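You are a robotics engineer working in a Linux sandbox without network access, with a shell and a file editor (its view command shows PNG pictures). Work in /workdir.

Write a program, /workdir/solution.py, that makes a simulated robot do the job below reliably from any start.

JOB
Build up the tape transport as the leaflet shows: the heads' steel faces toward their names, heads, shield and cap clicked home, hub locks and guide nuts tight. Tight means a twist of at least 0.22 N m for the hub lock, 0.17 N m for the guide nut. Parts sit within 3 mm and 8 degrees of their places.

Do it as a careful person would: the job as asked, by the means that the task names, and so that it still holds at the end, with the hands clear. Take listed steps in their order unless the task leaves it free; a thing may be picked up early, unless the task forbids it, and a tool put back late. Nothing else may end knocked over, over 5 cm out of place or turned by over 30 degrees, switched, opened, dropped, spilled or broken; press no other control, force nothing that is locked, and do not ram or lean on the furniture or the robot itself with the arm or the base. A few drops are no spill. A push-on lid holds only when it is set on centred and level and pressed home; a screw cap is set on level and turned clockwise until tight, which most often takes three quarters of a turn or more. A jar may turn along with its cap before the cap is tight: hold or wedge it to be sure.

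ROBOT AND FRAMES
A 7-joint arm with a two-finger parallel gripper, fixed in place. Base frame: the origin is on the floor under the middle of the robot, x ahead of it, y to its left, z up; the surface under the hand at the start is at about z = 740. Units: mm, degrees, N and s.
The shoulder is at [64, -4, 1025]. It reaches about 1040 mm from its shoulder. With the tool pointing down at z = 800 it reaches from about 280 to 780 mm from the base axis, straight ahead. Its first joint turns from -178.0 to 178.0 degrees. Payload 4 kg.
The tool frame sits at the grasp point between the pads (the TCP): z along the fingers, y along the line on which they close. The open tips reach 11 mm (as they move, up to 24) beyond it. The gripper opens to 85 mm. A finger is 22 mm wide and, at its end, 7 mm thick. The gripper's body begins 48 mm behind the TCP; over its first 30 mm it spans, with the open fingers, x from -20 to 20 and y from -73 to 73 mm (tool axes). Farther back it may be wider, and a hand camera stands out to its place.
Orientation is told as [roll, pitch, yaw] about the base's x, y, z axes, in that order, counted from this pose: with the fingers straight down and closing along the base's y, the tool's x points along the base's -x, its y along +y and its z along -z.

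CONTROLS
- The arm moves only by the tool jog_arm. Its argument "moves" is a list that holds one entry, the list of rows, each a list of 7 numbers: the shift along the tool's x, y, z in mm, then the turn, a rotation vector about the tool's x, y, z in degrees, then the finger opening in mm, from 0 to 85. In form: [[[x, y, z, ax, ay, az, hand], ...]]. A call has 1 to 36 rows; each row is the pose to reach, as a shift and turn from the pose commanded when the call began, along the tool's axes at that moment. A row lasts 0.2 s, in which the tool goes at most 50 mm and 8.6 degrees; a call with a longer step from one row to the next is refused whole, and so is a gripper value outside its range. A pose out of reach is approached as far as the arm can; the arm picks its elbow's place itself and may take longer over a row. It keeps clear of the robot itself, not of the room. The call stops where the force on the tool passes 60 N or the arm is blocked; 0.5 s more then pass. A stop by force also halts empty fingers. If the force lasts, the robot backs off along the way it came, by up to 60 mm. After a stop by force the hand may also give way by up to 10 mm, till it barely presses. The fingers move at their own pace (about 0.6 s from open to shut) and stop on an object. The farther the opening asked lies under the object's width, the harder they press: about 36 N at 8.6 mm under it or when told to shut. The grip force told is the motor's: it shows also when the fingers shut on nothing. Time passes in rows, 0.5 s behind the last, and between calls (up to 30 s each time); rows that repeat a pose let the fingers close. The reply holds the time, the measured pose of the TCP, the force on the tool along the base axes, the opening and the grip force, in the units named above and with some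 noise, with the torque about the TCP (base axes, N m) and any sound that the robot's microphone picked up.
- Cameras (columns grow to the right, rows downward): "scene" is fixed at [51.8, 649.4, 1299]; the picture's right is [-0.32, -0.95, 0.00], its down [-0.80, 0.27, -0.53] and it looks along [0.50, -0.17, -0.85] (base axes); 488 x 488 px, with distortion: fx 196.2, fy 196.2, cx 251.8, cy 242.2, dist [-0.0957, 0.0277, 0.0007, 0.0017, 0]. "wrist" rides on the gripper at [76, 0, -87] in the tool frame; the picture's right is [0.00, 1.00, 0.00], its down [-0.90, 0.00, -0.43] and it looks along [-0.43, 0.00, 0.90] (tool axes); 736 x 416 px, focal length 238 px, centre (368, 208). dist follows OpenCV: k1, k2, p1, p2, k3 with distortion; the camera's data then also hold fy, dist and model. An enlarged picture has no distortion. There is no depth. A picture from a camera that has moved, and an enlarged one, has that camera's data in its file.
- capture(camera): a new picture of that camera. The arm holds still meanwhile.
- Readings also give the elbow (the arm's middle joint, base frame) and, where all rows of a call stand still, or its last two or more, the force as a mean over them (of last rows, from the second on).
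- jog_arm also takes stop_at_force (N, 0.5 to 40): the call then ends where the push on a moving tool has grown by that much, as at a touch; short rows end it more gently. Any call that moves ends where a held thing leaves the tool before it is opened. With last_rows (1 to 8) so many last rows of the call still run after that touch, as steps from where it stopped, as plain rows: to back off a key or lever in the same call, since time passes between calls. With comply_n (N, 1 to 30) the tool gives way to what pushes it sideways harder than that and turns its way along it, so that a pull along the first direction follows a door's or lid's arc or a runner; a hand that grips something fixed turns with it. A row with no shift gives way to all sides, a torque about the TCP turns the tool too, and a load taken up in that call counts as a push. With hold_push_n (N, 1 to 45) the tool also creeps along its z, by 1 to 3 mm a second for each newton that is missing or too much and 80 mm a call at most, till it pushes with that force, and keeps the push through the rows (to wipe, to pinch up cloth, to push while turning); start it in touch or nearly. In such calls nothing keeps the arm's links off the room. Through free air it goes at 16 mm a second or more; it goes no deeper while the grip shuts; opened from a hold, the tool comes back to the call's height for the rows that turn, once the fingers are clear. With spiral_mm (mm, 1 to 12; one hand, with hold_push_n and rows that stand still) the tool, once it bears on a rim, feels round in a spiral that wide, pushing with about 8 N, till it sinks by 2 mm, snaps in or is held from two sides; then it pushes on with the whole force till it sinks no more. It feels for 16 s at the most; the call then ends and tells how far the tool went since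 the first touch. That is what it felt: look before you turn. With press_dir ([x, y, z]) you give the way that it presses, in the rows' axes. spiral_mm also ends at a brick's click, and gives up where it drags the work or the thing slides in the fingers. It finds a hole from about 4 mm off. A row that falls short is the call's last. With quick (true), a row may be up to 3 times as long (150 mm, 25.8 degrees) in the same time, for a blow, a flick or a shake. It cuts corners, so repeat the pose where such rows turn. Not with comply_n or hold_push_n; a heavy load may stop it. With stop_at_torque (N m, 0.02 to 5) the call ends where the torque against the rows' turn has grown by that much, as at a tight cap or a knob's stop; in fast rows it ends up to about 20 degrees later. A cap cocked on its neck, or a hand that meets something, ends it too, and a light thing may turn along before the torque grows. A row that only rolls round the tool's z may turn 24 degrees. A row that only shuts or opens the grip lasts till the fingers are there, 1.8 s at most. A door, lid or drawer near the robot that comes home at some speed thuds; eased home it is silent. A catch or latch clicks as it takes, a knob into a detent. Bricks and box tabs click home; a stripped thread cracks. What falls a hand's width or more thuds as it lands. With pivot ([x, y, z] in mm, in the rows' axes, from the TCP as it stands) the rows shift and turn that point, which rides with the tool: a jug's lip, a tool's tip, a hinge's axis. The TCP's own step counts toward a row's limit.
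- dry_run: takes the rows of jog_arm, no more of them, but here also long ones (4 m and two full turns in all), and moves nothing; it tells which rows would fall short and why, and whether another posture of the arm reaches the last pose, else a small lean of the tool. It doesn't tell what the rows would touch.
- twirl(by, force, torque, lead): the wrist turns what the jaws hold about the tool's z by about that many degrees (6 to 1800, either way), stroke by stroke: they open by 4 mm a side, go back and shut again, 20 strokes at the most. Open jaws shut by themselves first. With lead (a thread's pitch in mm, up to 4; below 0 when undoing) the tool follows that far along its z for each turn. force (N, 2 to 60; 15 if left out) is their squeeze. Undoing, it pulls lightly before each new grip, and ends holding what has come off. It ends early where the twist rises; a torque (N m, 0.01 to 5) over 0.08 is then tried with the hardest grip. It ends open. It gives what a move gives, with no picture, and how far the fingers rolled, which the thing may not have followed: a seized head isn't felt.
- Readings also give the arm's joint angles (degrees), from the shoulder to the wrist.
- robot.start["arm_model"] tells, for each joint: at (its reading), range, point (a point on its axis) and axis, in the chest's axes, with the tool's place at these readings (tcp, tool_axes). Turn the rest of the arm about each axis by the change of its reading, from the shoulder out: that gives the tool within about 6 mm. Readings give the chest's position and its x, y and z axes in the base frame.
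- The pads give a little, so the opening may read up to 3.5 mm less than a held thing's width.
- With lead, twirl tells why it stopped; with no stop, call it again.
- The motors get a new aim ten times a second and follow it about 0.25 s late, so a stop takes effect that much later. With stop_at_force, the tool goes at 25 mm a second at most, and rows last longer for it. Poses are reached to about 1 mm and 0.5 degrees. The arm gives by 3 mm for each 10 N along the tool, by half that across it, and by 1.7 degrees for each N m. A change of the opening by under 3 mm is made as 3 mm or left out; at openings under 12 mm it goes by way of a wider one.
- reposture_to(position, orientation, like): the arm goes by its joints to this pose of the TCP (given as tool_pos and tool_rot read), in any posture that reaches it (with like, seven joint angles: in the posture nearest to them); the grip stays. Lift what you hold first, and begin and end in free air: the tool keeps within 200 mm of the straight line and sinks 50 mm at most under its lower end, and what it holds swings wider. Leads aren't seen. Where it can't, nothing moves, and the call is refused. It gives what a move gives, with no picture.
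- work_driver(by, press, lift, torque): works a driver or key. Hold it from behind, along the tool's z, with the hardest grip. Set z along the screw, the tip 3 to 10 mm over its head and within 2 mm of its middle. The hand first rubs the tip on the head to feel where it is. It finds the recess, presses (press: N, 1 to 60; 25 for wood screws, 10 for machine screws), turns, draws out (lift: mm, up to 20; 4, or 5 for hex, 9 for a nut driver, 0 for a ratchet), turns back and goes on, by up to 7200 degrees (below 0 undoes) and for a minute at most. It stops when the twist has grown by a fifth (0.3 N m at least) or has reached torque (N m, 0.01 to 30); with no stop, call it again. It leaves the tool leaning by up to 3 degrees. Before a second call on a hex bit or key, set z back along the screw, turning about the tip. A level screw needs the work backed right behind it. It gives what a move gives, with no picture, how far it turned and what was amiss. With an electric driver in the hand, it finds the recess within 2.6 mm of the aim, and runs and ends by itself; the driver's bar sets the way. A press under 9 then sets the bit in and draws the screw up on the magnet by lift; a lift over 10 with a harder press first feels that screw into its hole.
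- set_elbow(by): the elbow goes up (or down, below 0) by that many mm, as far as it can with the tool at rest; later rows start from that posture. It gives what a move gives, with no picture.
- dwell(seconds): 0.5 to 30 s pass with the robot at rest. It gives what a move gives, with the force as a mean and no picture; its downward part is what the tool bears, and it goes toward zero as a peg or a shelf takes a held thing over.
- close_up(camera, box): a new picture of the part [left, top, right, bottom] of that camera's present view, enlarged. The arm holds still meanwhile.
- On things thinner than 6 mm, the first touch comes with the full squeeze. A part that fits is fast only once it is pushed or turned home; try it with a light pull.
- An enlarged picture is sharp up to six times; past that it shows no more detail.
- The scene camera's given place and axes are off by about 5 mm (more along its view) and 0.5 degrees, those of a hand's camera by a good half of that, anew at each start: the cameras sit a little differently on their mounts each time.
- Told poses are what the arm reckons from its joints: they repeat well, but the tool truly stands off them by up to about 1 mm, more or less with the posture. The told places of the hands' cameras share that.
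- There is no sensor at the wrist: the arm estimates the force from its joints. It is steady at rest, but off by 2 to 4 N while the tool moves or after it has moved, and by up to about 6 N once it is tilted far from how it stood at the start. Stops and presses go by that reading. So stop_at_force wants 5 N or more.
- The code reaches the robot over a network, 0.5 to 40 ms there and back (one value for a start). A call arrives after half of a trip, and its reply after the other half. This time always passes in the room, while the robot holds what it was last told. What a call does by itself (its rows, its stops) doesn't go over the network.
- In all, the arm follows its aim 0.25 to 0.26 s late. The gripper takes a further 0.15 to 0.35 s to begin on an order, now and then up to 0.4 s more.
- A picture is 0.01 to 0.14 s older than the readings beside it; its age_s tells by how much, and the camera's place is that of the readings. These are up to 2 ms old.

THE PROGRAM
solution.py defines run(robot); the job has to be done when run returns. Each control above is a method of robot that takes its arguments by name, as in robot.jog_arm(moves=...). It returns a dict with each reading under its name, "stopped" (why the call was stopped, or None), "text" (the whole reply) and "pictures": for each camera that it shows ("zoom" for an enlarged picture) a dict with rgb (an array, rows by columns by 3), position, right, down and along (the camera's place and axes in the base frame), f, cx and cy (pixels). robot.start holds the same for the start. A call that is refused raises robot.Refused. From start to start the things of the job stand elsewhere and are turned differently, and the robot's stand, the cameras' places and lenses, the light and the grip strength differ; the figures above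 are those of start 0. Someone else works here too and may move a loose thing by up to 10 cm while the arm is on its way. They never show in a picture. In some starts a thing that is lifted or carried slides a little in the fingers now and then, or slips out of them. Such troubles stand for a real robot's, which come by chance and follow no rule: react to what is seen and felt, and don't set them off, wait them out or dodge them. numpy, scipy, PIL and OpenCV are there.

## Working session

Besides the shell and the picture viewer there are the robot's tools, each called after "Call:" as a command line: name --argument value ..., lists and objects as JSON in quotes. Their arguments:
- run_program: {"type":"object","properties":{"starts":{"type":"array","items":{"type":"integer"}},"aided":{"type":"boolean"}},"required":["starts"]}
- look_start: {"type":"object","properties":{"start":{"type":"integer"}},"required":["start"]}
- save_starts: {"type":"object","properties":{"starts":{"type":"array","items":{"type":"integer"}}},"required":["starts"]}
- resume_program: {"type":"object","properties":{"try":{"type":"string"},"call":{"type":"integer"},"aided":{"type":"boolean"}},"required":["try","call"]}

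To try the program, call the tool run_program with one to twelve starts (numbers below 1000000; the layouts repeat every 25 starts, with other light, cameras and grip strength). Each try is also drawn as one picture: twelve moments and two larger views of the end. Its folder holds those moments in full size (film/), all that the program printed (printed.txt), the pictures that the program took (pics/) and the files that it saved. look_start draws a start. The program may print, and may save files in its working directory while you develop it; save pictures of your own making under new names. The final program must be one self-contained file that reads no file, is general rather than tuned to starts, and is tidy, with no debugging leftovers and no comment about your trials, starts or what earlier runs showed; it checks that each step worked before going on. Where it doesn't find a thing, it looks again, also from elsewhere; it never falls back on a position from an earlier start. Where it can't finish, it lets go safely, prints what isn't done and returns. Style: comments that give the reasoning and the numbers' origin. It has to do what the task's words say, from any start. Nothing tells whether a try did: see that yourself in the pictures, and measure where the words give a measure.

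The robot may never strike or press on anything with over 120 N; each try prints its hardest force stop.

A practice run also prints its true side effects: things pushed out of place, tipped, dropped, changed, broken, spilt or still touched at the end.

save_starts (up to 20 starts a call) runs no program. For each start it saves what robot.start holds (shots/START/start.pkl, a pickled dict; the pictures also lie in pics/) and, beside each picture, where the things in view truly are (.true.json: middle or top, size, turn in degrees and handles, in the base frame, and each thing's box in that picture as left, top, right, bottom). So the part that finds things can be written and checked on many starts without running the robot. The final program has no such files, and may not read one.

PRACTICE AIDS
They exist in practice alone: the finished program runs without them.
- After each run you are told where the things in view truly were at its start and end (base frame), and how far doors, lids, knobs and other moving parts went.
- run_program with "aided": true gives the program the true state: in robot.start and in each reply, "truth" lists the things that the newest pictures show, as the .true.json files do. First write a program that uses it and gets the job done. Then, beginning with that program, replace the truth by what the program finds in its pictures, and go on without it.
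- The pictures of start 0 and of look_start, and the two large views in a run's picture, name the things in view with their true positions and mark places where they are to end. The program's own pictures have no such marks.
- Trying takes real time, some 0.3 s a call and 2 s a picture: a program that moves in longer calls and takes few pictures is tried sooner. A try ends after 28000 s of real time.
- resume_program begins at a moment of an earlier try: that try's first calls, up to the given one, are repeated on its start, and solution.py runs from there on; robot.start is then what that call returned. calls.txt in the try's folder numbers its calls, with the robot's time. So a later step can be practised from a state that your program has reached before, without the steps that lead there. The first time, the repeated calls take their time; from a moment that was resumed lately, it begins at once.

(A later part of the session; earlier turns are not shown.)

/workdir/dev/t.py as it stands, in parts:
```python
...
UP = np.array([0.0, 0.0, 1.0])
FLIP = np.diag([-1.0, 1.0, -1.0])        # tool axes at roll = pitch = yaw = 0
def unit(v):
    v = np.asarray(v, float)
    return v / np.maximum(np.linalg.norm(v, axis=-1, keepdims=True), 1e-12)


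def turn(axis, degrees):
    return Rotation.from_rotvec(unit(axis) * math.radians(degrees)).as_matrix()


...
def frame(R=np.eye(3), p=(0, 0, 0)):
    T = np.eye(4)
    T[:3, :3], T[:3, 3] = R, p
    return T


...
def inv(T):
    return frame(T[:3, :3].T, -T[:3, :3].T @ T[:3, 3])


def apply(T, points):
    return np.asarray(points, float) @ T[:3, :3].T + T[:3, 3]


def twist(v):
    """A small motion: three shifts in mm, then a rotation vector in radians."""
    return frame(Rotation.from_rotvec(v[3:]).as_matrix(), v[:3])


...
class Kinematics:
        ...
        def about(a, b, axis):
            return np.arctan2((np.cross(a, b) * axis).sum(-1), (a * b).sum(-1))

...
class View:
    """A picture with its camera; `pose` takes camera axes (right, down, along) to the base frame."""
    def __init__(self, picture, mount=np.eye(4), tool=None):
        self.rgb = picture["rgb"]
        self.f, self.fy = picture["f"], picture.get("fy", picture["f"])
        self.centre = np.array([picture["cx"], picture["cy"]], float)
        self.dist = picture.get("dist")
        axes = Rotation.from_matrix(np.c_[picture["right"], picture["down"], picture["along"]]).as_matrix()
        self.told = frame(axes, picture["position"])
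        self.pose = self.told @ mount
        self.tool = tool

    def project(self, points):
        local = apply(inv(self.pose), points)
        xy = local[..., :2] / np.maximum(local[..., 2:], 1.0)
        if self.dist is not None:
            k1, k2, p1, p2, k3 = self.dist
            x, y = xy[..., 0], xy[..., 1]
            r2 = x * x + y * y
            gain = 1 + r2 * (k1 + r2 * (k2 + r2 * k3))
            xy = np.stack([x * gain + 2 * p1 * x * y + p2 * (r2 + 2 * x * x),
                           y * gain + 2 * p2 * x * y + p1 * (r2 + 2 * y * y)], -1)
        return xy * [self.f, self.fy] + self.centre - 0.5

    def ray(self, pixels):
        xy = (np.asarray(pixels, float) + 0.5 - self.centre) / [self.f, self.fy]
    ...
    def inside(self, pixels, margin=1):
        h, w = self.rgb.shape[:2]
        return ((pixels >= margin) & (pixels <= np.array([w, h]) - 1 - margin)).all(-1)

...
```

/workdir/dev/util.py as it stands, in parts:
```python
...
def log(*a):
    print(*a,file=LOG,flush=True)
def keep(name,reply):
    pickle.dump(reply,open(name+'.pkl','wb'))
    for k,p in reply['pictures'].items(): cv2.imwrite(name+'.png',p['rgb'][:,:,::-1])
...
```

View /workdir/view/mos0.png

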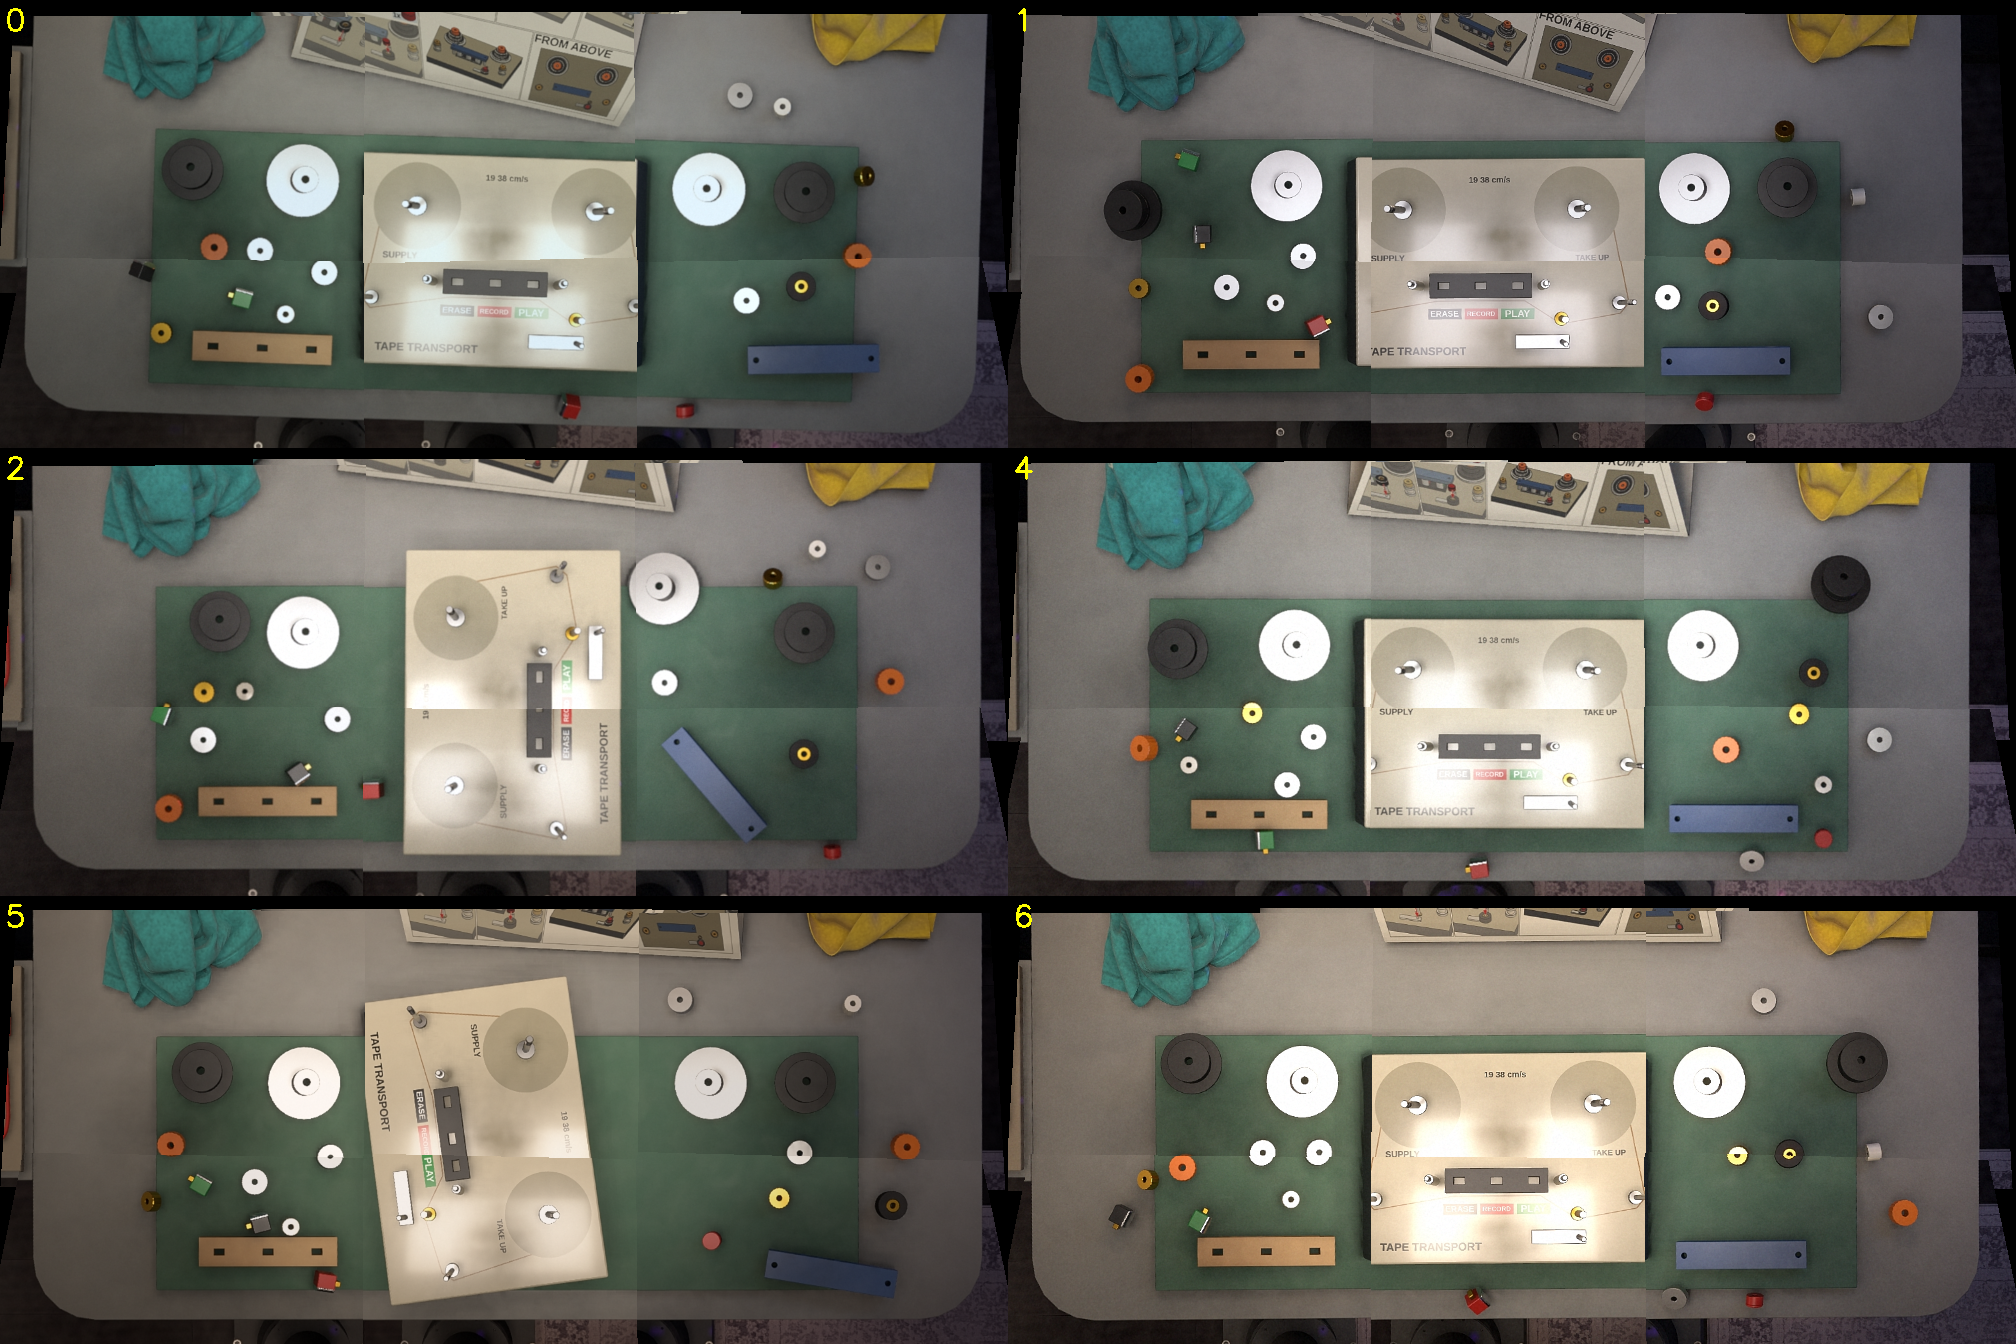

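View /workdir/view/mos1.png

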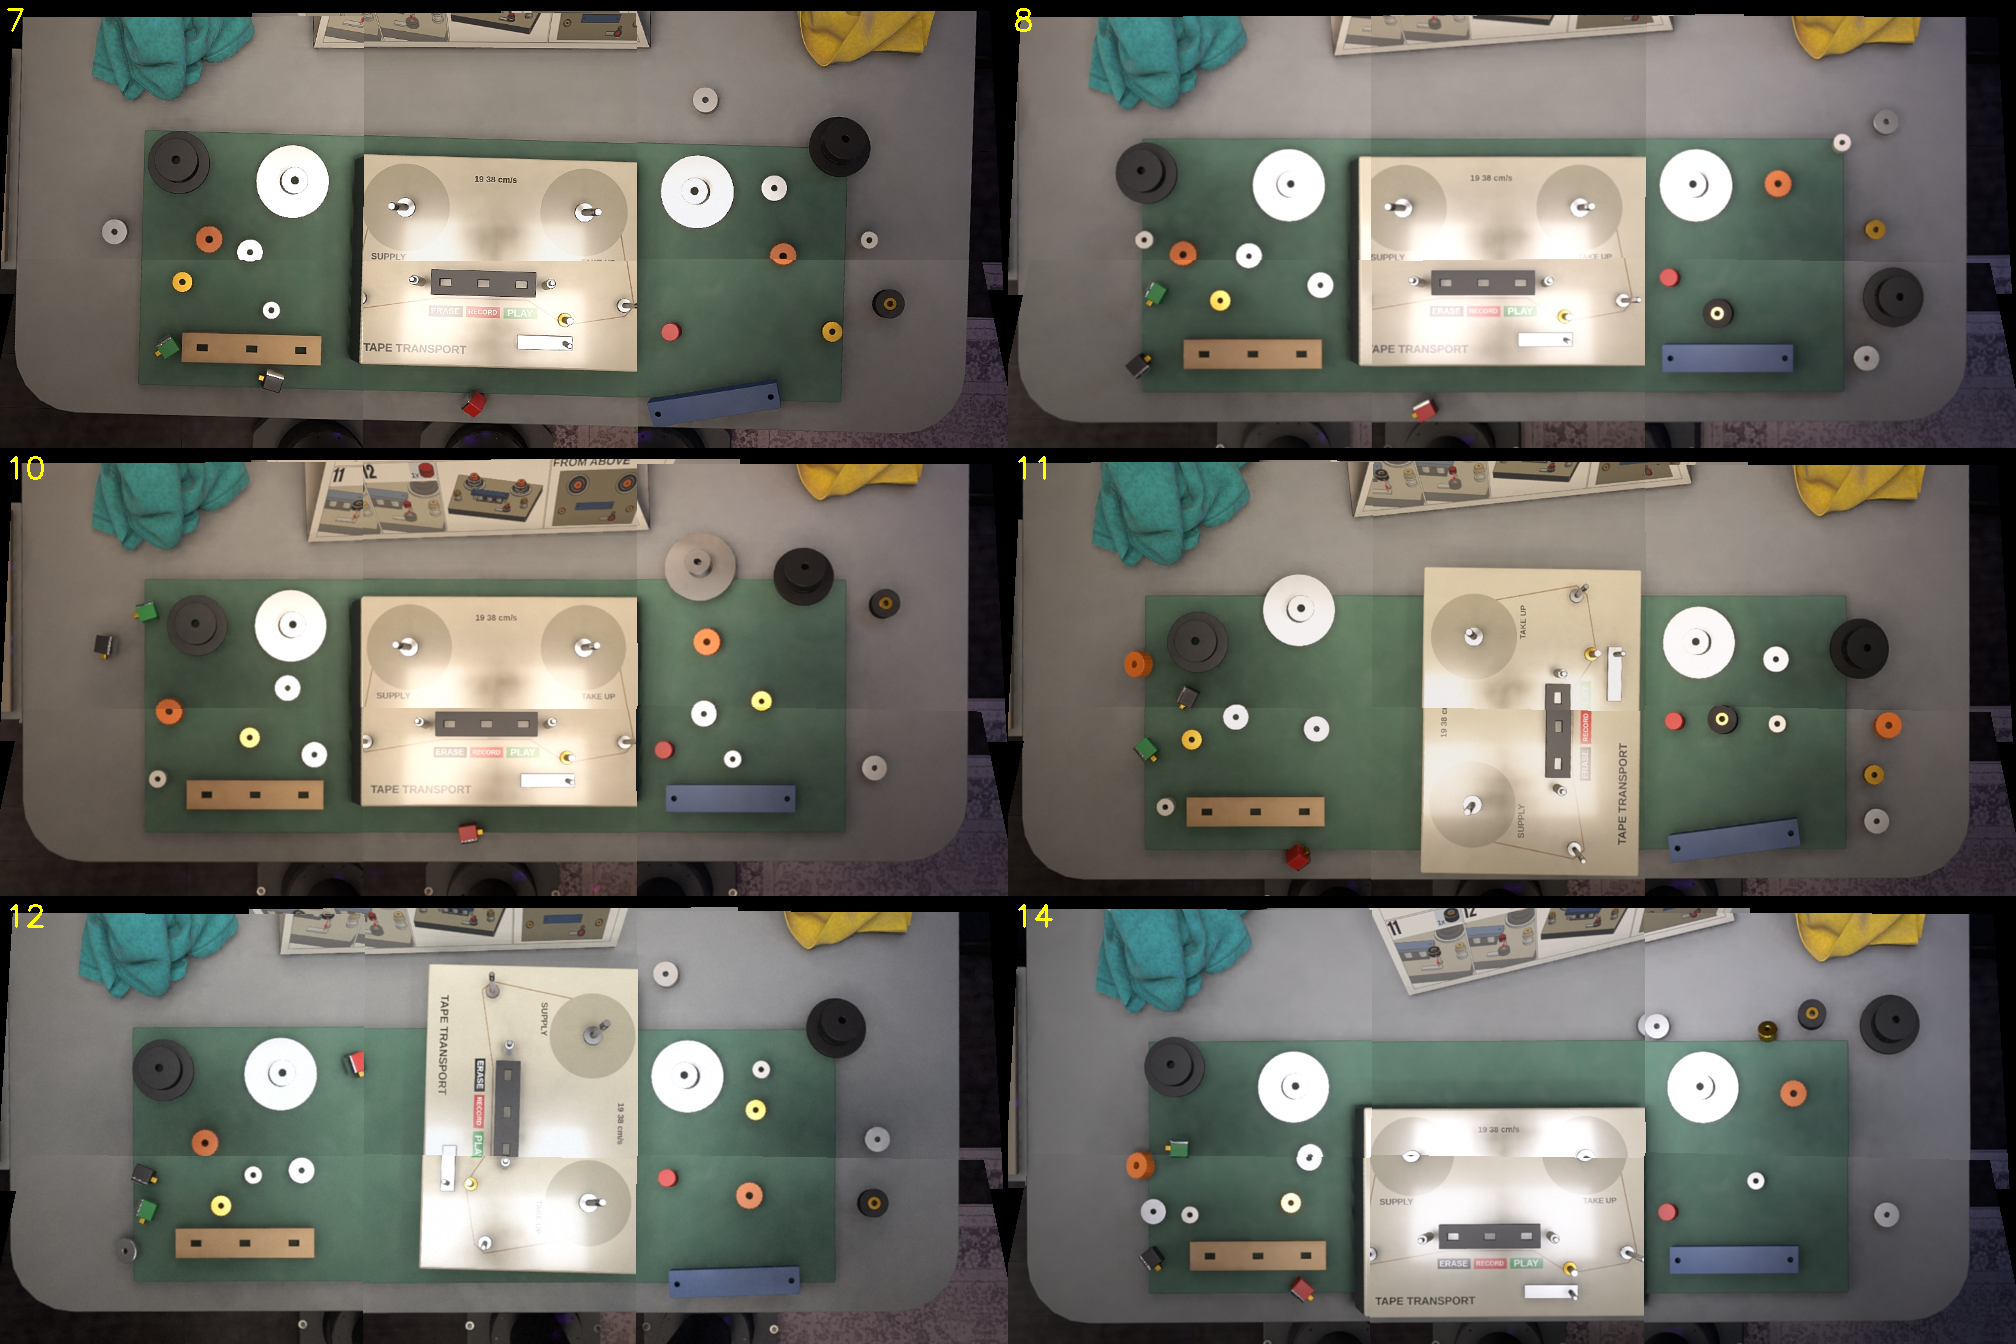

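```bash
cd /workdir
cat > dev/p3_shape.py <<'E'
class Shape:
    """A body made of upright cylinders and boxes, with the edges that a camera sees on it.

    rounds: (x, y, radius, z0, z1); boxes: (x0, x1, y0, y1, z0, z1); rings (x, y, radius, z) and
    panels (x0, x1, y0, y1, z) are outlines drawn on its level faces: holes and printing.
    """

    def __init__(self, rounds=(), boxes=(), rings=(), panels=(), pitch=2.0):
        self.rounds = np.array(rounds, float).reshape(-1, 5)
        self.boxes = np.array(boxes, float).reshape(-1, 6)
        self.pitch = pitch
        pieces = []

        def ring(x, y, r, z):
            a = np.linspace(0, 2 * np.pi, max(12, round(2 * np.pi * r / pitch)), endpoint=False) + 0.1
            pieces.append(np.c_[x + r * np.cos(a), y + r * np.sin(a), z + 0 * a, -np.sin(a), np.cos(a), 0 * a])

        def line(a, b):
            a, b = np.array(a, float), np.array(b, float)
            n = max(3, round(np.linalg.norm(b - a) / pitch))
            pieces.append(np.c_[a + np.outer((np.arange(n) + 1) / (n + 1), b - a), np.tile(unit(b - a), (n, 1))])

        def panel(x0, x1, y0, y1, z):
            corners = [(x0, y0, z), (x1, y0, z), (x1, y1, z), (x0, y1, z)]
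            for i in range(4):
                line(corners[i - 1], corners[i])

        for x, y, r, z0, z1 in self.rounds:
            ring(x, y, r, z0)
            ring(x, y, r, z1)
        for x0, x1, y0, y1, z0, z1 in self.boxes:
            panel(x0, x1, y0, y1, z0)
            panel(x0, x1, y0, y1, z1)
            for x, y in itertools.product((x0, x1), (y0, y1)):
                line((x, y, z0), (x, y, z1))
        for item in rings:
            ring(*item)
        for item in panels:
            panel(*item)
        self.fixed = np.vstack(pieces)
        self.walls = np.array([(x, y, r, z, side) for x, y, r, z0, z1 in self.rounds for side in (-1, 1)
                               for z in np.linspace(z0, z1, max(2, round((z1 - z0) / pitch)) + 2)[1:-1]])

    def hides(self, points, eye, shrink=0.1):
        """Whether the body stands between each point and the eye (both in its own frame)."""
        way = eye - points
        way = np.where(np.abs(way) < 1e-9, 1e-9, way)
        hidden = np.zeros(way.shape[:-1], bool)
        for box in self.boxes:
            a, b = (box[0::2] + shrink - points) / way, (box[1::2] - shrink - points) / way
            enter, leave = np.minimum(a, b).max(-1), np.maximum(a, b).min(-1)
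            hidden |= (enter < leave) & (leave > 0) & (enter < 1)
        flat = (way[..., :2] ** 2).sum(-1)
        for x, y, r, z0, z1 in self.rounds:
            off = points[..., :2] - (x, y)
            mid = -(off * way[..., :2]).sum(-1) / flat
            half = np.sqrt(np.maximum(mid ** 2 - ((off ** 2).sum(-1) - (r - shrink) ** 2) / flat, 0))
            a, b = (z0 + shrink - points[..., 2]) / way[..., 2], (z1 - shrink - points[..., 2]) / way[..., 2]
            enter, leave = np.maximum(mid - half, np.minimum(a, b)), np.minimum(mid + half, np.maximum(a, b))
            hidden |= (enter < leave) & (leave > 0) & (enter < 1)
        return hidden

    def edges(self, eyes):
        """Edge points, their directions and whether they show, for eyes (n, 3) in the body's frame."""
        items = np.broadcast_to(self.fixed, (len(eyes),) + self.fixed.shape)
        if len(self.walls):
            x, y, r, z, side = self.walls.T
            dx, dy = eyes[:, :1] - x, eyes[:, 1:2] - y
            a = np.arctan2(dy, dx) + side * np.arccos(np.minimum(r / np.maximum(np.hypot(dx, dy), 1e-6), 1))
            sides = np.stack([x + r * np.cos(a), y + r * np.sin(a), z + 0 * a, 0 * a, 0 * a, 1 + 0 * a], -1)
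            items = np.concatenate([items, sides], 1)
        points, directions = items[..., :3], items[..., 3:]
        sight = unit(eyes[:, None] - points)
        end_on = np.abs((sight * directions).sum(-1)) > 0.96
        return points, directions, ~self.hides(points, eyes[:, None]) & ~end_on


def sample(image, pixels):
    flat = np.ascontiguousarray(pixels, np.float32).reshape(-1, pixels.shape[-2], 2)
    out = cv2.remap(image, flat, None, cv2.INTER_LINEAR, borderMode=cv2.BORDER_REPLICATE)
    return out.reshape(pixels.shape[:-1] + image.shape[2:])


def match_edges(shape, pose, view, reach, covers=()):
    """Looks up to `reach` mm to both sides of each of the model's edges for the picture's edge.

    Returns the points (base frame), their normals in the picture, the offsets found (px), the
    clearness of each (0 to 1), the scale (px per mm) and the points' numbers in the model.
    """
    eye = view.pose[:3, 3]
    points, directions, shown = (a[0] for a in shape.edges(apply(inv(pose), eye[None])))
    points, directions = apply(pose, points), directions @ pose[:3, :3].T
    pixels = view.project(points)
    depth = (points - eye) @ view.pose[:3, 2]
    shown = shown & view.inside(pixels, 3) & (depth > 30)
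    for cover, place in (*view.covers, *covers):
        if shown.any():
            shown[shown] = ~cover.hides(apply(inv(place), points[shown]), apply(inv(place), eye))
    index = np.flatnonzero(shown)
    if not len(index):
        return None
    points, pixels, scale = points[index], pixels[index], view.f / depth[index]
    along = unit(view.project(points + 0.1 * directions[index]) - pixels)
    normal = along[:, ::-1] * (1, -1)
    span = np.maximum(reach * scale, 1.5)
    n = int(min(span.max(), 40) * 2) + 2
    steps = np.arange(-n, n + 1) * 0.5
    gx, gy, noise = view.gradients()
    energy = 0
    for slide in (-1.5, 0.0, 1.5):
        spots = (pixels + slide * along)[:, None] + steps[:, None] * normal[:, None]
        energy = energy + np.stack([sample(gx, spots), sample(gy, spots)], -1) / 3
    across = np.linalg.norm((energy * normal[:, None, None]).sum(-1), axis=-1)
    lengthwise = np.linalg.norm((energy * along[:, None, None]).sum(-1), axis=-1)
    left, mid, right = across[:, :-2], across[:, 1:-1], across[:, 2:]
    strength = np.maximum(mid - 1.5 * lengthwise[:, 1:-1] - noise, 0) * ((mid >= left) & (mid > right))
    clear = strength / (strength + 2 * noise)
    near = np.exp(-(steps[1:-1] / span[:, None]) ** 2) * (np.abs(steps[1:-1]) <= span[:, None])
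    pick = (np.arange(len(index)), np.argmax(clear * strength ** 0.25 * near, 1))
    bend = np.minimum(left[pick] - 2 * mid[pick] + right[pick], -1e-6)
    offset = steps[1:-1][pick[1]] + 0.25 * np.clip((left[pick] - right[pick]) / bend, -1, 1)
    return points, normal, offset, clear[pick] * (near[pick] > 0), scale, index


def pixel_jacobian(view, points, normal, about):
    """How far each point moves along its normal (px) for a twist of the points about a frame."""
    local = apply(inv(view.pose), points)
    z = local[:, 2:]
    pull = view.f / z * np.c_[normal, -(normal * local[:, :2]).sum(1, keepdims=True) / z]
    pull = pull @ view.pose[:3, :3].T @ about[:3, :3]
    return np.c_[pull, np.cross(apply(inv(about), points), pull)]


def edge_weights(offset, clear, scale, reach):
    width = np.maximum(0.5 * reach * scale, 0.7)
    return clear ** 2 / (1 + (offset / width) ** 2) ** 2 / (0.3 + 0.1 * scale) ** 2


def fit_pose(shape, pose, views, reaches=(3, 2, 1.2, 0.8, 0.5), covers=(), anchor=None):
    """Moves the model until its edges lie on those of the pictures.

    anchor = (pose, frame, spreads): what is known beforehand, as six spreads (mm, radians) along
    and about that frame's axes.
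    """
    for reach in np.repeat(reaches, 2):
        H, g = np.diag([0.3] * 3 + [60.0] * 3), np.zeros(6)
        for view in views:
            found = match_edges(shape, pose, view, reach, covers)
            if found is not None:
                points, normal, offset, clear, scale, _ = found
                J = pixel_jacobian(view, points, normal, pose)
                weight = edge_weights(offset, clear, scale, reach)
                H += J.T @ (J * weight[:, None])
                g += J.T @ (weight * offset)
        if anchor is not None:
            known, axes, spreads = anchor
            turned = Rotation.from_matrix(known[:3, :3] @ pose[:3, :3].T).as_rotvec()
            A = np.kron(np.eye(2), axes[:3, :3].T @ pose[:3, :3]) / np.array(spreads)[:, None]
            miss = np.r_[(known[:3, 3] - pose[:3, 3]) @ axes[:3, :3], turned @ axes[:3, :3]] / spreads
            H += A.T @ A
            g += A.T @ miss
        pose = pose @ twist(np.linalg.solve(H, g))
    return pose


def edge_support(shape, pose, views, covers=(), slack=0.6):
    """For each edge point in view, how well the picture bears it out (0 to 1)."""
    marks = []
    for view in views:
        found = match_edges(shape, pose, view, 1.5 * slack, covers)
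        if found is not None:
            _, _, offset, clear, scale, _ = found
            marks.append(clear * np.exp(-(offset / np.maximum(slack * scale, 1.0)) ** 2))
    return np.concatenate(marks) if marks else np.zeros(0)


E
python3 - <<'E'
s=open('/workdir/dev/p2_cam.py').read()
s=s.replace('''        self.tool = tool
''','''        self.tool = tool
        self.covers = []            # bodies in front of the scene, as (shape, pose)
        self.cached = None

    def gradients(self):
        """Colour gradients, evened out between light and shade, and the size of their grain."""
        if self.cached is None:
            image = cv2.GaussianBlur(self.rgb.astype(np.float32), (0, 0), 0.8)
            level = cv2.GaussianBlur(image.mean(2), (0, 0), 6)[..., None]
            gain = 1 / (8 * np.sqrt(level + 20) * 10)
            gx, gy = (cv2.Sobel(image, cv2.CV_32F, *d) * gain for d in ((1, 0), (0, 1)))
            grain = np.median(np.linalg.norm(gx[::3, ::3], axis=2))
            self.cached = gx, gy, max(1.2 * grain, 0.006)
        return self.cached
''')
open('/workdir/dev/p2_cam.py','w').write(s)
E
cat > dev/draw.py <<'E'
def draw(view,items,sc=1.0,covers=()):
    im=cv2.resize(view.rgb[:,:,::-1],None,fx=sc,fy=sc,interpolation=cv2.INTER_CUBIC).copy()
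    for shape,pose in items:
        f=match_edges(shape,pose,view,0.9,covers)
        if f is None: continue
        px=(view.project(f[0])+0.5)*sc-0.5
        q=f[3]*np.exp(-(f[2]/np.maximum(0.6*f[4],1))**2)
        for p,c in zip(px,q): cv2.circle(im,(int(p[0]*8),int(p[1]*8)),8,(0,255,0) if c>0.35 else (255,0,255),-1,cv2.LINE_AA,3)
    return im
def sheet(ims,cols,name):
    H=max(i.shape[0] for i in ims);W=max(i.shape[1] for i in ims)
    M=np.zeros((H*((len(ims)+cols-1)//cols),W*cols,3),np.uint8)
    for k,i in enumerate(ims): M[k//cols*H:k//cols*H+i.shape[0],k%cols*W:k%cols*W+i.shape[1]]=i
    cv2.imwrite(name,M)
def loadview(path,mount=np.eye(4)):
    r=pickle.load(open(path,'rb'))
    tool=frame(Rotation.from_euler('xyz',r['tool_rot'],degrees=True).as_matrix()@FLIP,r['tool_pos']) if 'tool_pos' in r else None
    v=View(list(r['pictures'].values())[0],mount,tool); v.reply=r
    return v
import pickle
np.set_printoptions(precision=2,suppress=True,linewidth=200)
E
cat dev/p0_head.py dev/p1_arm.py dev/p2_cam.py dev/p3_shape.py dev/draw.py > dev/t.py; cat >> dev/t.py <<'E'
r=pickle.load(open('runs/008_start17/d8.pkl','rb')); print(r.keys(),r['pictures']['zoom'].keys())
r=pickle.load(open('runs/008_start17/d0.pkl','rb')); print(r.keys())
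# initial deck model, z=0 on top
def deck(p):
    return Shape(rounds=[(s*p['sx'],p['sy'],p['scr'],0,p['sch']) for s in(-1,1)]+[(s*p['sx'],p['sy'],p['sr'],p['sch'],p['sh']) for s in(-1,1)]
      +[(s*p['gx'],p['gy'],p['gcr'],0,p['gch']) for s in(-1,1)]+[(s*p['gx'],p['gy'],p['gr'],p['gch'],p['gh']) for s in(-1,1)]
      +[(p['hx']+s*p['px'],p['py'],p['pr'],0,p['ph']) for s in(-1,1)]+[(p['hx']+s*p['px'],p['py'],p['ppr'],p['ph'],p['pph']) for s in(-1,1)]
      +[(p['cx'],p['cy'],p['ccr'],0,p['cch']),(p['cx'],p['cy'],p['cr'],p['cch'],p['ch']),(p['rx'],p['ry'],p['rr'],p['lh'],p['rh'])],
      boxes=[(-p['W'],p['W'],-p['H'],p['H'],-p['T'],0),(p['hx']-p['hw'],p['hx']+p['hw'],p['hy']-p['hd'],p['hy']+p['hd'],0,p['hh']),(p['lx0'],p['lx1'],p['ry']-p['ld'],p['ry']+p['ld'],0,p['lh'])],
      rings=[(s*p['sx'],p['sy'],p['pcr'],0) for s in(-1,1)],
      panels=[(p['hx']+k*p['hp']-p['kw'],p['hx']+k*p['hp']+p['kw'],p['ky']-p['kd'],p['ky']+p['kd'],p['hh']) for k in(-1,0,1)]
       +[(p['hx']+k*p['hp']-p['nw'],p['hx']+k*p['hp']+p['nw'],p['ny']-p['nd'],p['ny']+p['nd'],0) for k in(-1,0,1)],pitch=3)
P=dict(sx=100,sy=66,scr=11,sch=3,sr=4,sh=60,gx=149,gy=-50,gcr=8,gch=4,gr=3,gh=48,hx=-10,px=70,py=-30,pr=5,ph=34,ppr=3,pph=44,cx=82,cy=-67,ccr=8,cch=2,cr=4,ch=34,rx=82,ry=-94,rr=3,lh=3,rh=28,
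 W=180,H=125,T=32,hw=58,hy=-30,hd=14,hh=8,lx0=29,lx1=91,ld=8,pcr=49,hp=42,kw=6.5,kd=4,ky=-30,nw=19,ny=-62,nd=6)
D=frame(turn(UP,-45),[424.3,339.4,780])
views=[loadview(f'runs/008_start17/d{k}.pkl') for k in range(31)]
S=deck(P)
ims=[]
for k in (3,8,14,17,23,29):
    T=fit_pose(S,D,[views[k]],(6,4,3,2,1.2)); print(k,T[:3,3])
    ims.append(draw(views[k],[(S,T)],1.3))
sheet(ims,2,'view/a.png')
E
time python3 dev/t.py
```

```text
dict_keys(['stopped', 'text', '3.96 times; it has an f, cx and cy of its own', 'truth', 'pictures']) dict_keys(['position', 'right', 'down', 'along', 'f', 'cx', 'cy', 'age_s', 'rgb'])
dict_keys(['stopped', 'text', 'taken', 'truth', 'pictures'])
3 [422.39 337.33 787.04]
8 [421.76 336.99 780.24]
14 [422.23 336.56 781.25]
17 [422.34 336.74 776.  ]
23 [424.4  338.15 783.63]
29 [422.56 337.74 783.9 ]
real	0m1.495s
user	0m1.516s
sys	0m0.089s
```

View /workdir/view/a.png

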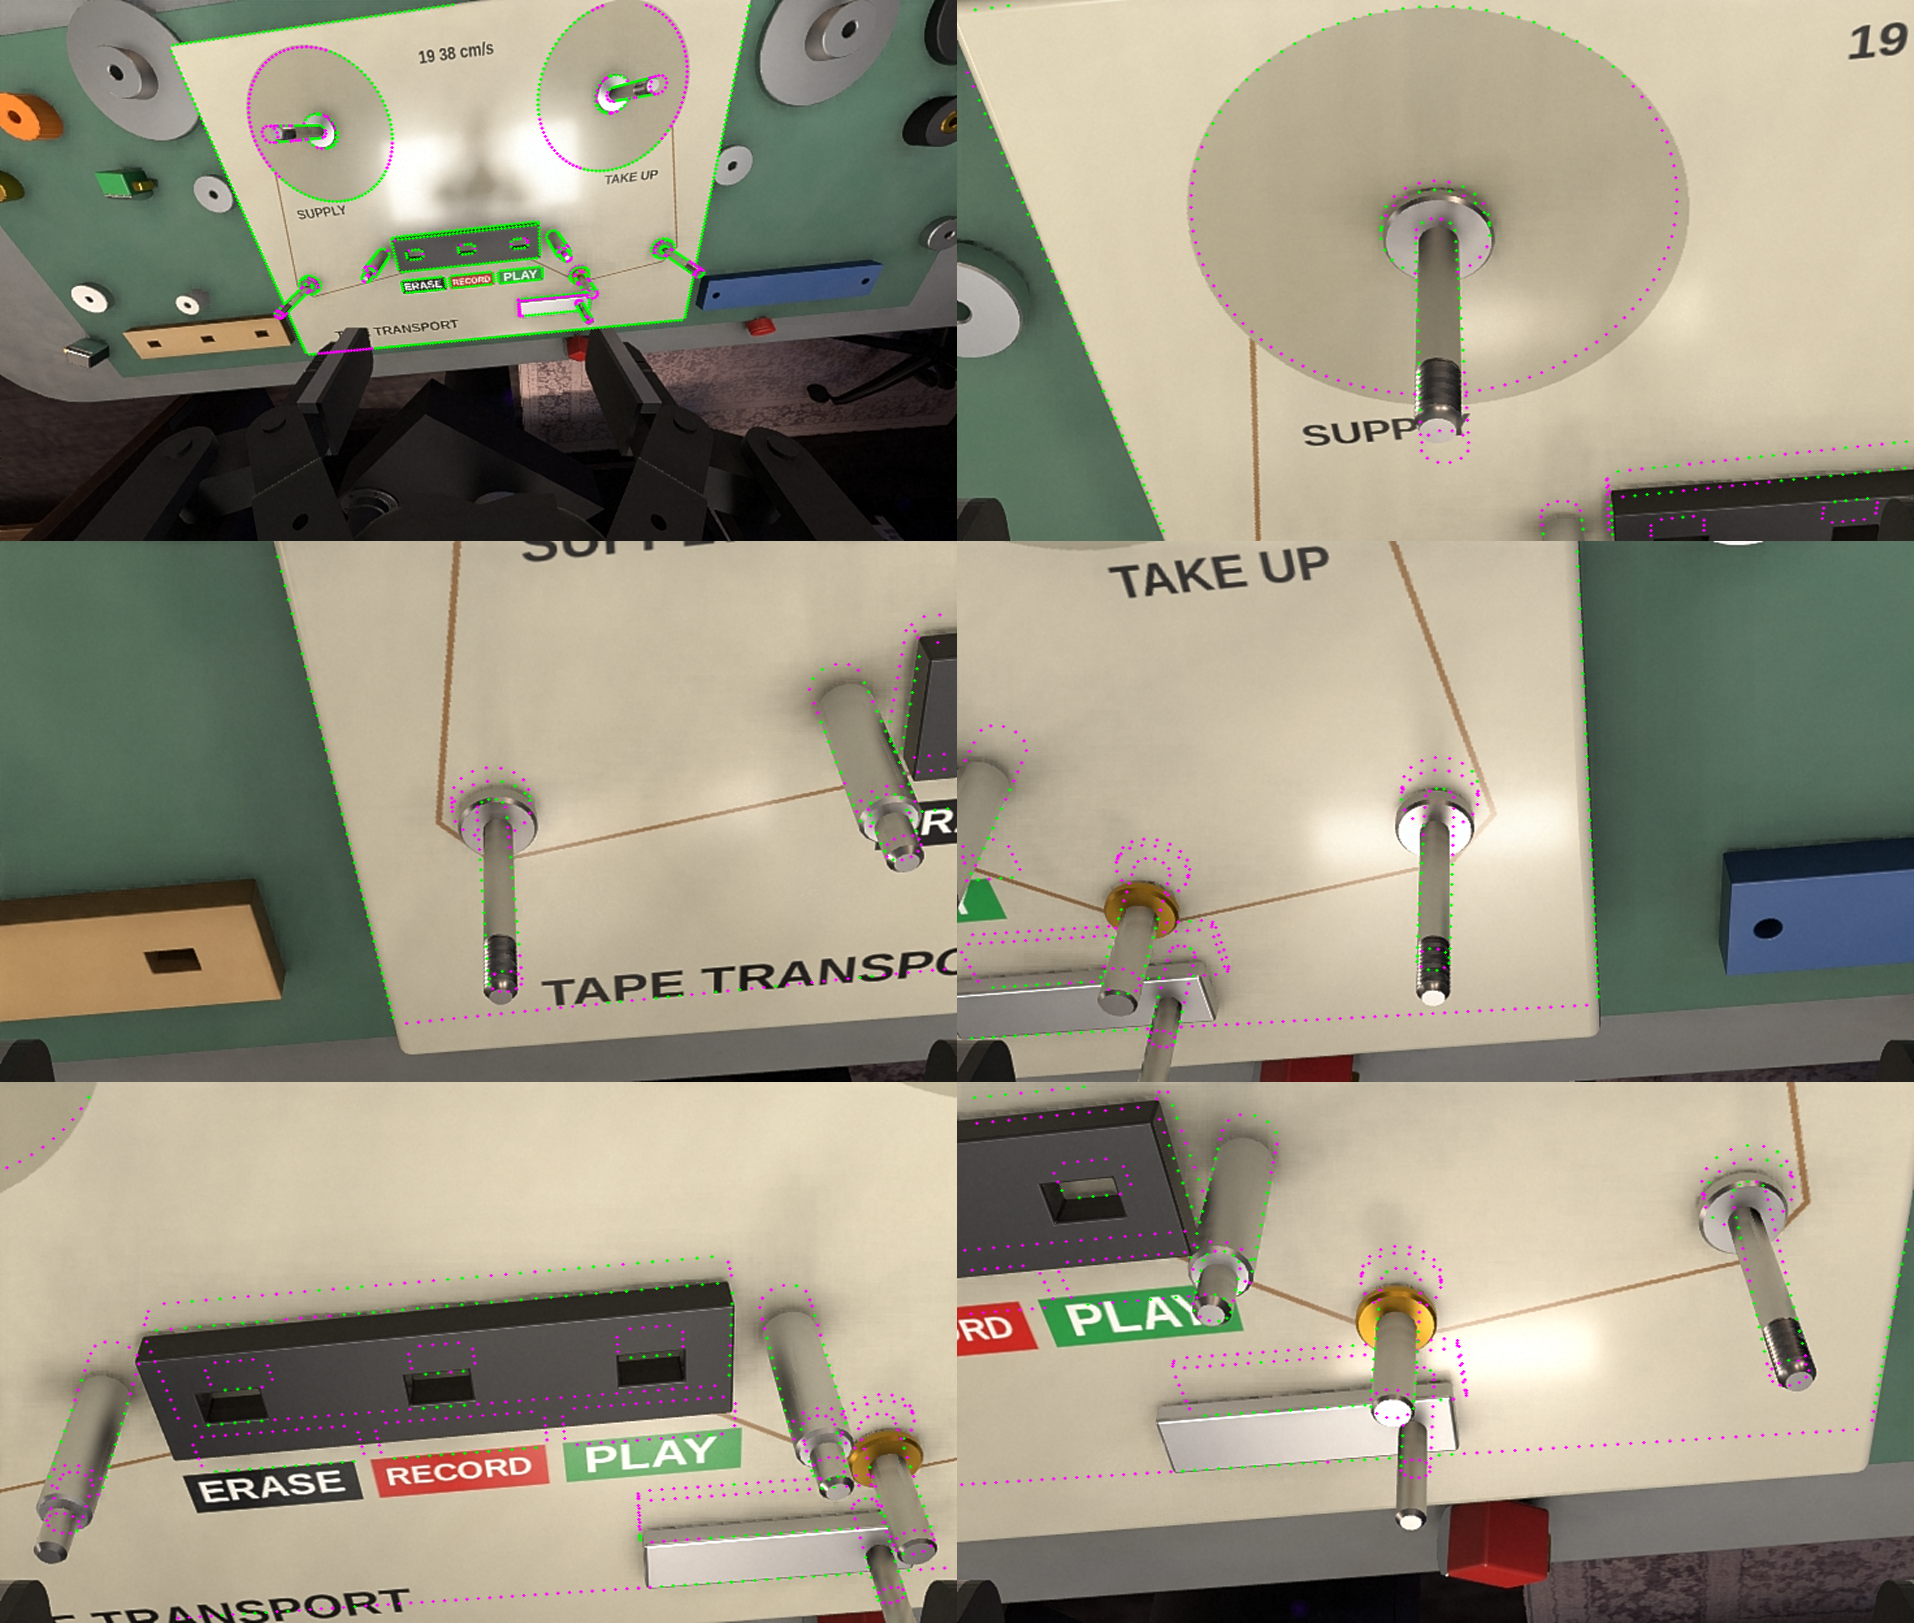

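```bash
cd /workdir; cat > dev/bundle.py <<'E'
def allpts(S,eye): return S.edges(eye[None])[0][0]
def bundle(make,P,free,poses,groups,mount,reaches,fitmount=True,vs=(0.3,0.001),verbose=False,pprior=3.0):
    """groups: list (per pose) of views; per-view corrections are kept in v.corr"""
    P=dict(P); poses=list(poses); views=[v for g in groups for v in g]
    for v in views:
        if not hasattr(v,'corr'): v.corr=np.zeros(6)
    nf=len(free); npo=6*len(poses)
    for reach in reaches:
        S=make(P); Sd=[]
        for k in free:
            for e in (1e-3,-1e-3):
                S2=make({**P,k:P[k]+e})
                if len(S2.fixed)==len(S.fixed) and len(S2.walls)==len(S.walls): break
            Sd.append((S2,e))
        N=nf+npo+6+6*len(views); H=np.zeros((N,N)); g=np.zeros(N); iv=0; res=[]
        for ip,grp in enumerate(groups):
            T=poses[ip]
            for v in grp:
                v.pose=v.told@twist(v.corr)@mount
                f=match_edges(S,T,v,reach); o=nf+npo+6+6*iv; iv+=1
                w0=np.r_[[1/vs[0]**2]*3,[1/vs[1]**2]*3]*30
                H[o:o+6,o:o+6]+=np.diag(w0); g[o:o+6]-=w0*v.corr
                if f is None: continue
                pts,n,off,cl,sc,idx=f
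                J=np.zeros((len(pts),N)); Jp=pixel_jacobian(v,pts,n,T)
                eye=apply(inv(T),v.pose[:3,3]); p0=allpts(S,eye)[idx]
                for j,(S2,e) in enumerate(Sd): J[:,j]=(Jp[:,:3]*(allpts(S2,eye)[idx]-p0)/e).sum(1)
                J[:,nf+6*ip:nf+6*ip+6]=Jp
                Jc=-pixel_jacobian(v,pts,n,v.pose)
                if fitmount: J[:,nf+npo:nf+npo+6]=Jc
                J[:,o:o+6]=Jc
                w=edge_weights(off,cl,sc,reach); H+=J.T@(J*w[:,None]); g+=J.T@(w*off)
                res.append(np.median(np.abs(off/sc)[cl>0.4]) if (cl>0.4).any() else 0)
        H+=np.diag(np.r_[[pprior]*nf,np.tile([.3]*3+[60]*3,len(poses)+1+len(views))])
        d=np.linalg.solve(H,g)
        for j,k in enumerate(free): P[k]+=d[j]
        poses=[T@twist(d[nf+6*i:nf+6*i+6]) for i,T in enumerate(poses)]
        mount=mount@twist(d[nf+npo:nf+npo+6])
        for i,v in enumerate(views): v.corr=v.corr+d[nf+npo+6+6*i:][:6]; v.pose=v.told@twist(v.corr)@mount
        if verbose: print(reach,round(np.mean(res),3),mount[:3,3],poses[0][:3,3])
    return P,poses,mount
def vec(T): return np.r_[T[:3,3],Rotation.from_matrix(T[:3,:3]).as_rotvec(degrees=True)]
E
python3 - <<'E'
s=open('/workdir/dev/t.py').read()
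a=s.index('def deck(p)'); b=s.index('D=frame(turn(UP,-45)')
open('/workdir/dev/deck0.py','w').write(s[a:b])
E
cat dev/p0_head.py dev/p1_arm.py dev/p2_cam.py dev/p3_shape.py dev/draw.py dev/bundle.py dev/deck0.py > dev/t.py; cat >> dev/t.py <<'E'
D=frame(turn(UP,-45),[424.3,339.4,780])
views=[loadview(f'runs/008_start17/d{k}.pkl') for k in range(31)]
P['pcr']=50
P,(D,),M=bundle(deck,P,[],[D],[views[:7]],np.eye(4),[8,8,6,6,4,4,3,3,2,2],vs=(.01,.0001))
print(vec(D),vec(M))
free=[k for k in P if k not in('W','H')]
P,(D,),M=bundle(deck,P,free,[D],[views],M,[4,4,3,3,3,3,2,2,2,1.5,1.5,1,1,1,.7,.7,.7,.5,.5,.5],vs=(.1,.0003))
P,(D,),M=bundle(deck,P,list(P),[D],[views],M,[1,1,.7,.7,.7,.5,.5,.5],verbose=True)
print(vec(D),vec(M),{k:round(float(v),2) for k,v in P.items()})
print(np.std([v.corr for v in views],0)*[1,1,1,57,57,57])
pickle.dump((P,D,M),open('dev/deckfit.pkl','wb'))
sheet([draw(views[k],[(deck(P),D)],1.3) for k in (8,14,23,29)],2,'view/a.png')
E
time python3 dev/t.py
```

```text
[425.43 338.73 780.51   0.08  -0.06 -48.27] [ 4.61 -5.27  4.71  0.08 -1.55  3.04]
1 0.264 [-0.09 -2.88 -1.01] [424.7  339.65 787.27]
1 0.191 [-0.12 -3.03 -0.71] [424.67 339.67 787.33]
0.7 0.149 [-0.14 -3.1  -0.57] [424.64 339.69 787.36]
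0.7 0.137 [-0.14 -3.14 -0.51] [424.64 339.7  787.39]
0.7 0.128 [-0.13 -3.15 -0.47] [424.64 339.71 787.4 ]
0.5 0.122 [-0.12 -3.11 -0.47] [424.62 339.7  787.42]
0.5 0.122 [-0.11 -3.09 -0.48] [424.62 339.69 787.47]
0.5 0.122 [-0.11 -3.07 -0.48] [424.61 339.68 787.52]
[424.61 339.68 787.52   0.06  -0.06 -44.97] [-0.11 -3.07 -0.48 -0.01 -0.11  0.06] {'sx': 100.31, 'sy': 66.08, 'scr': 10.29, 'sch': 3.1, 'sr': 3.93, 'sh': 51.14, 'gx': 148.1, 'gy': -49.9, 'gcr': 7.95, 'gch': 3.86, 'gr': 2.95, 'gh': 47.25, 'hx': -9.99, 'px': 70.11, 'py': -30.0, 'pr': 5.13, 'ph': 35.26, 'ppr': 2.96, 'pph': 43.22, 'cx': 82.12, 'cy': -68.07, 'ccr': 7.64, 'cch': 3.94, 'cr': 3.94, 'ch': 35.64, 'rx': 82.12, 'ry': -94.1, 'rr': 2.93, 'lh': 4.83, 'rh': 30.29, 'W': 179.18, 'H': 124.17, 'T': 31.73, 'hw': 57.98, 'hy': -30.09, 'hd': 13.89, 'hh': 7.93, 'lx0': 29.73, 'lx1': 90.43, 'ld': 7.31, 'pcr': 49.26, 'hp': 42.09, 'kw': 6.55, 'kd': 4.15, 'ky': -30.19, 'nw': 19.16, 'ny': -62.34, 'nd': 6.14}
[0.06 0.13 0.08 0.02 0.01 0.01]
real	2m8.910s
user	3m39.939s
sys	0m0.160s
```

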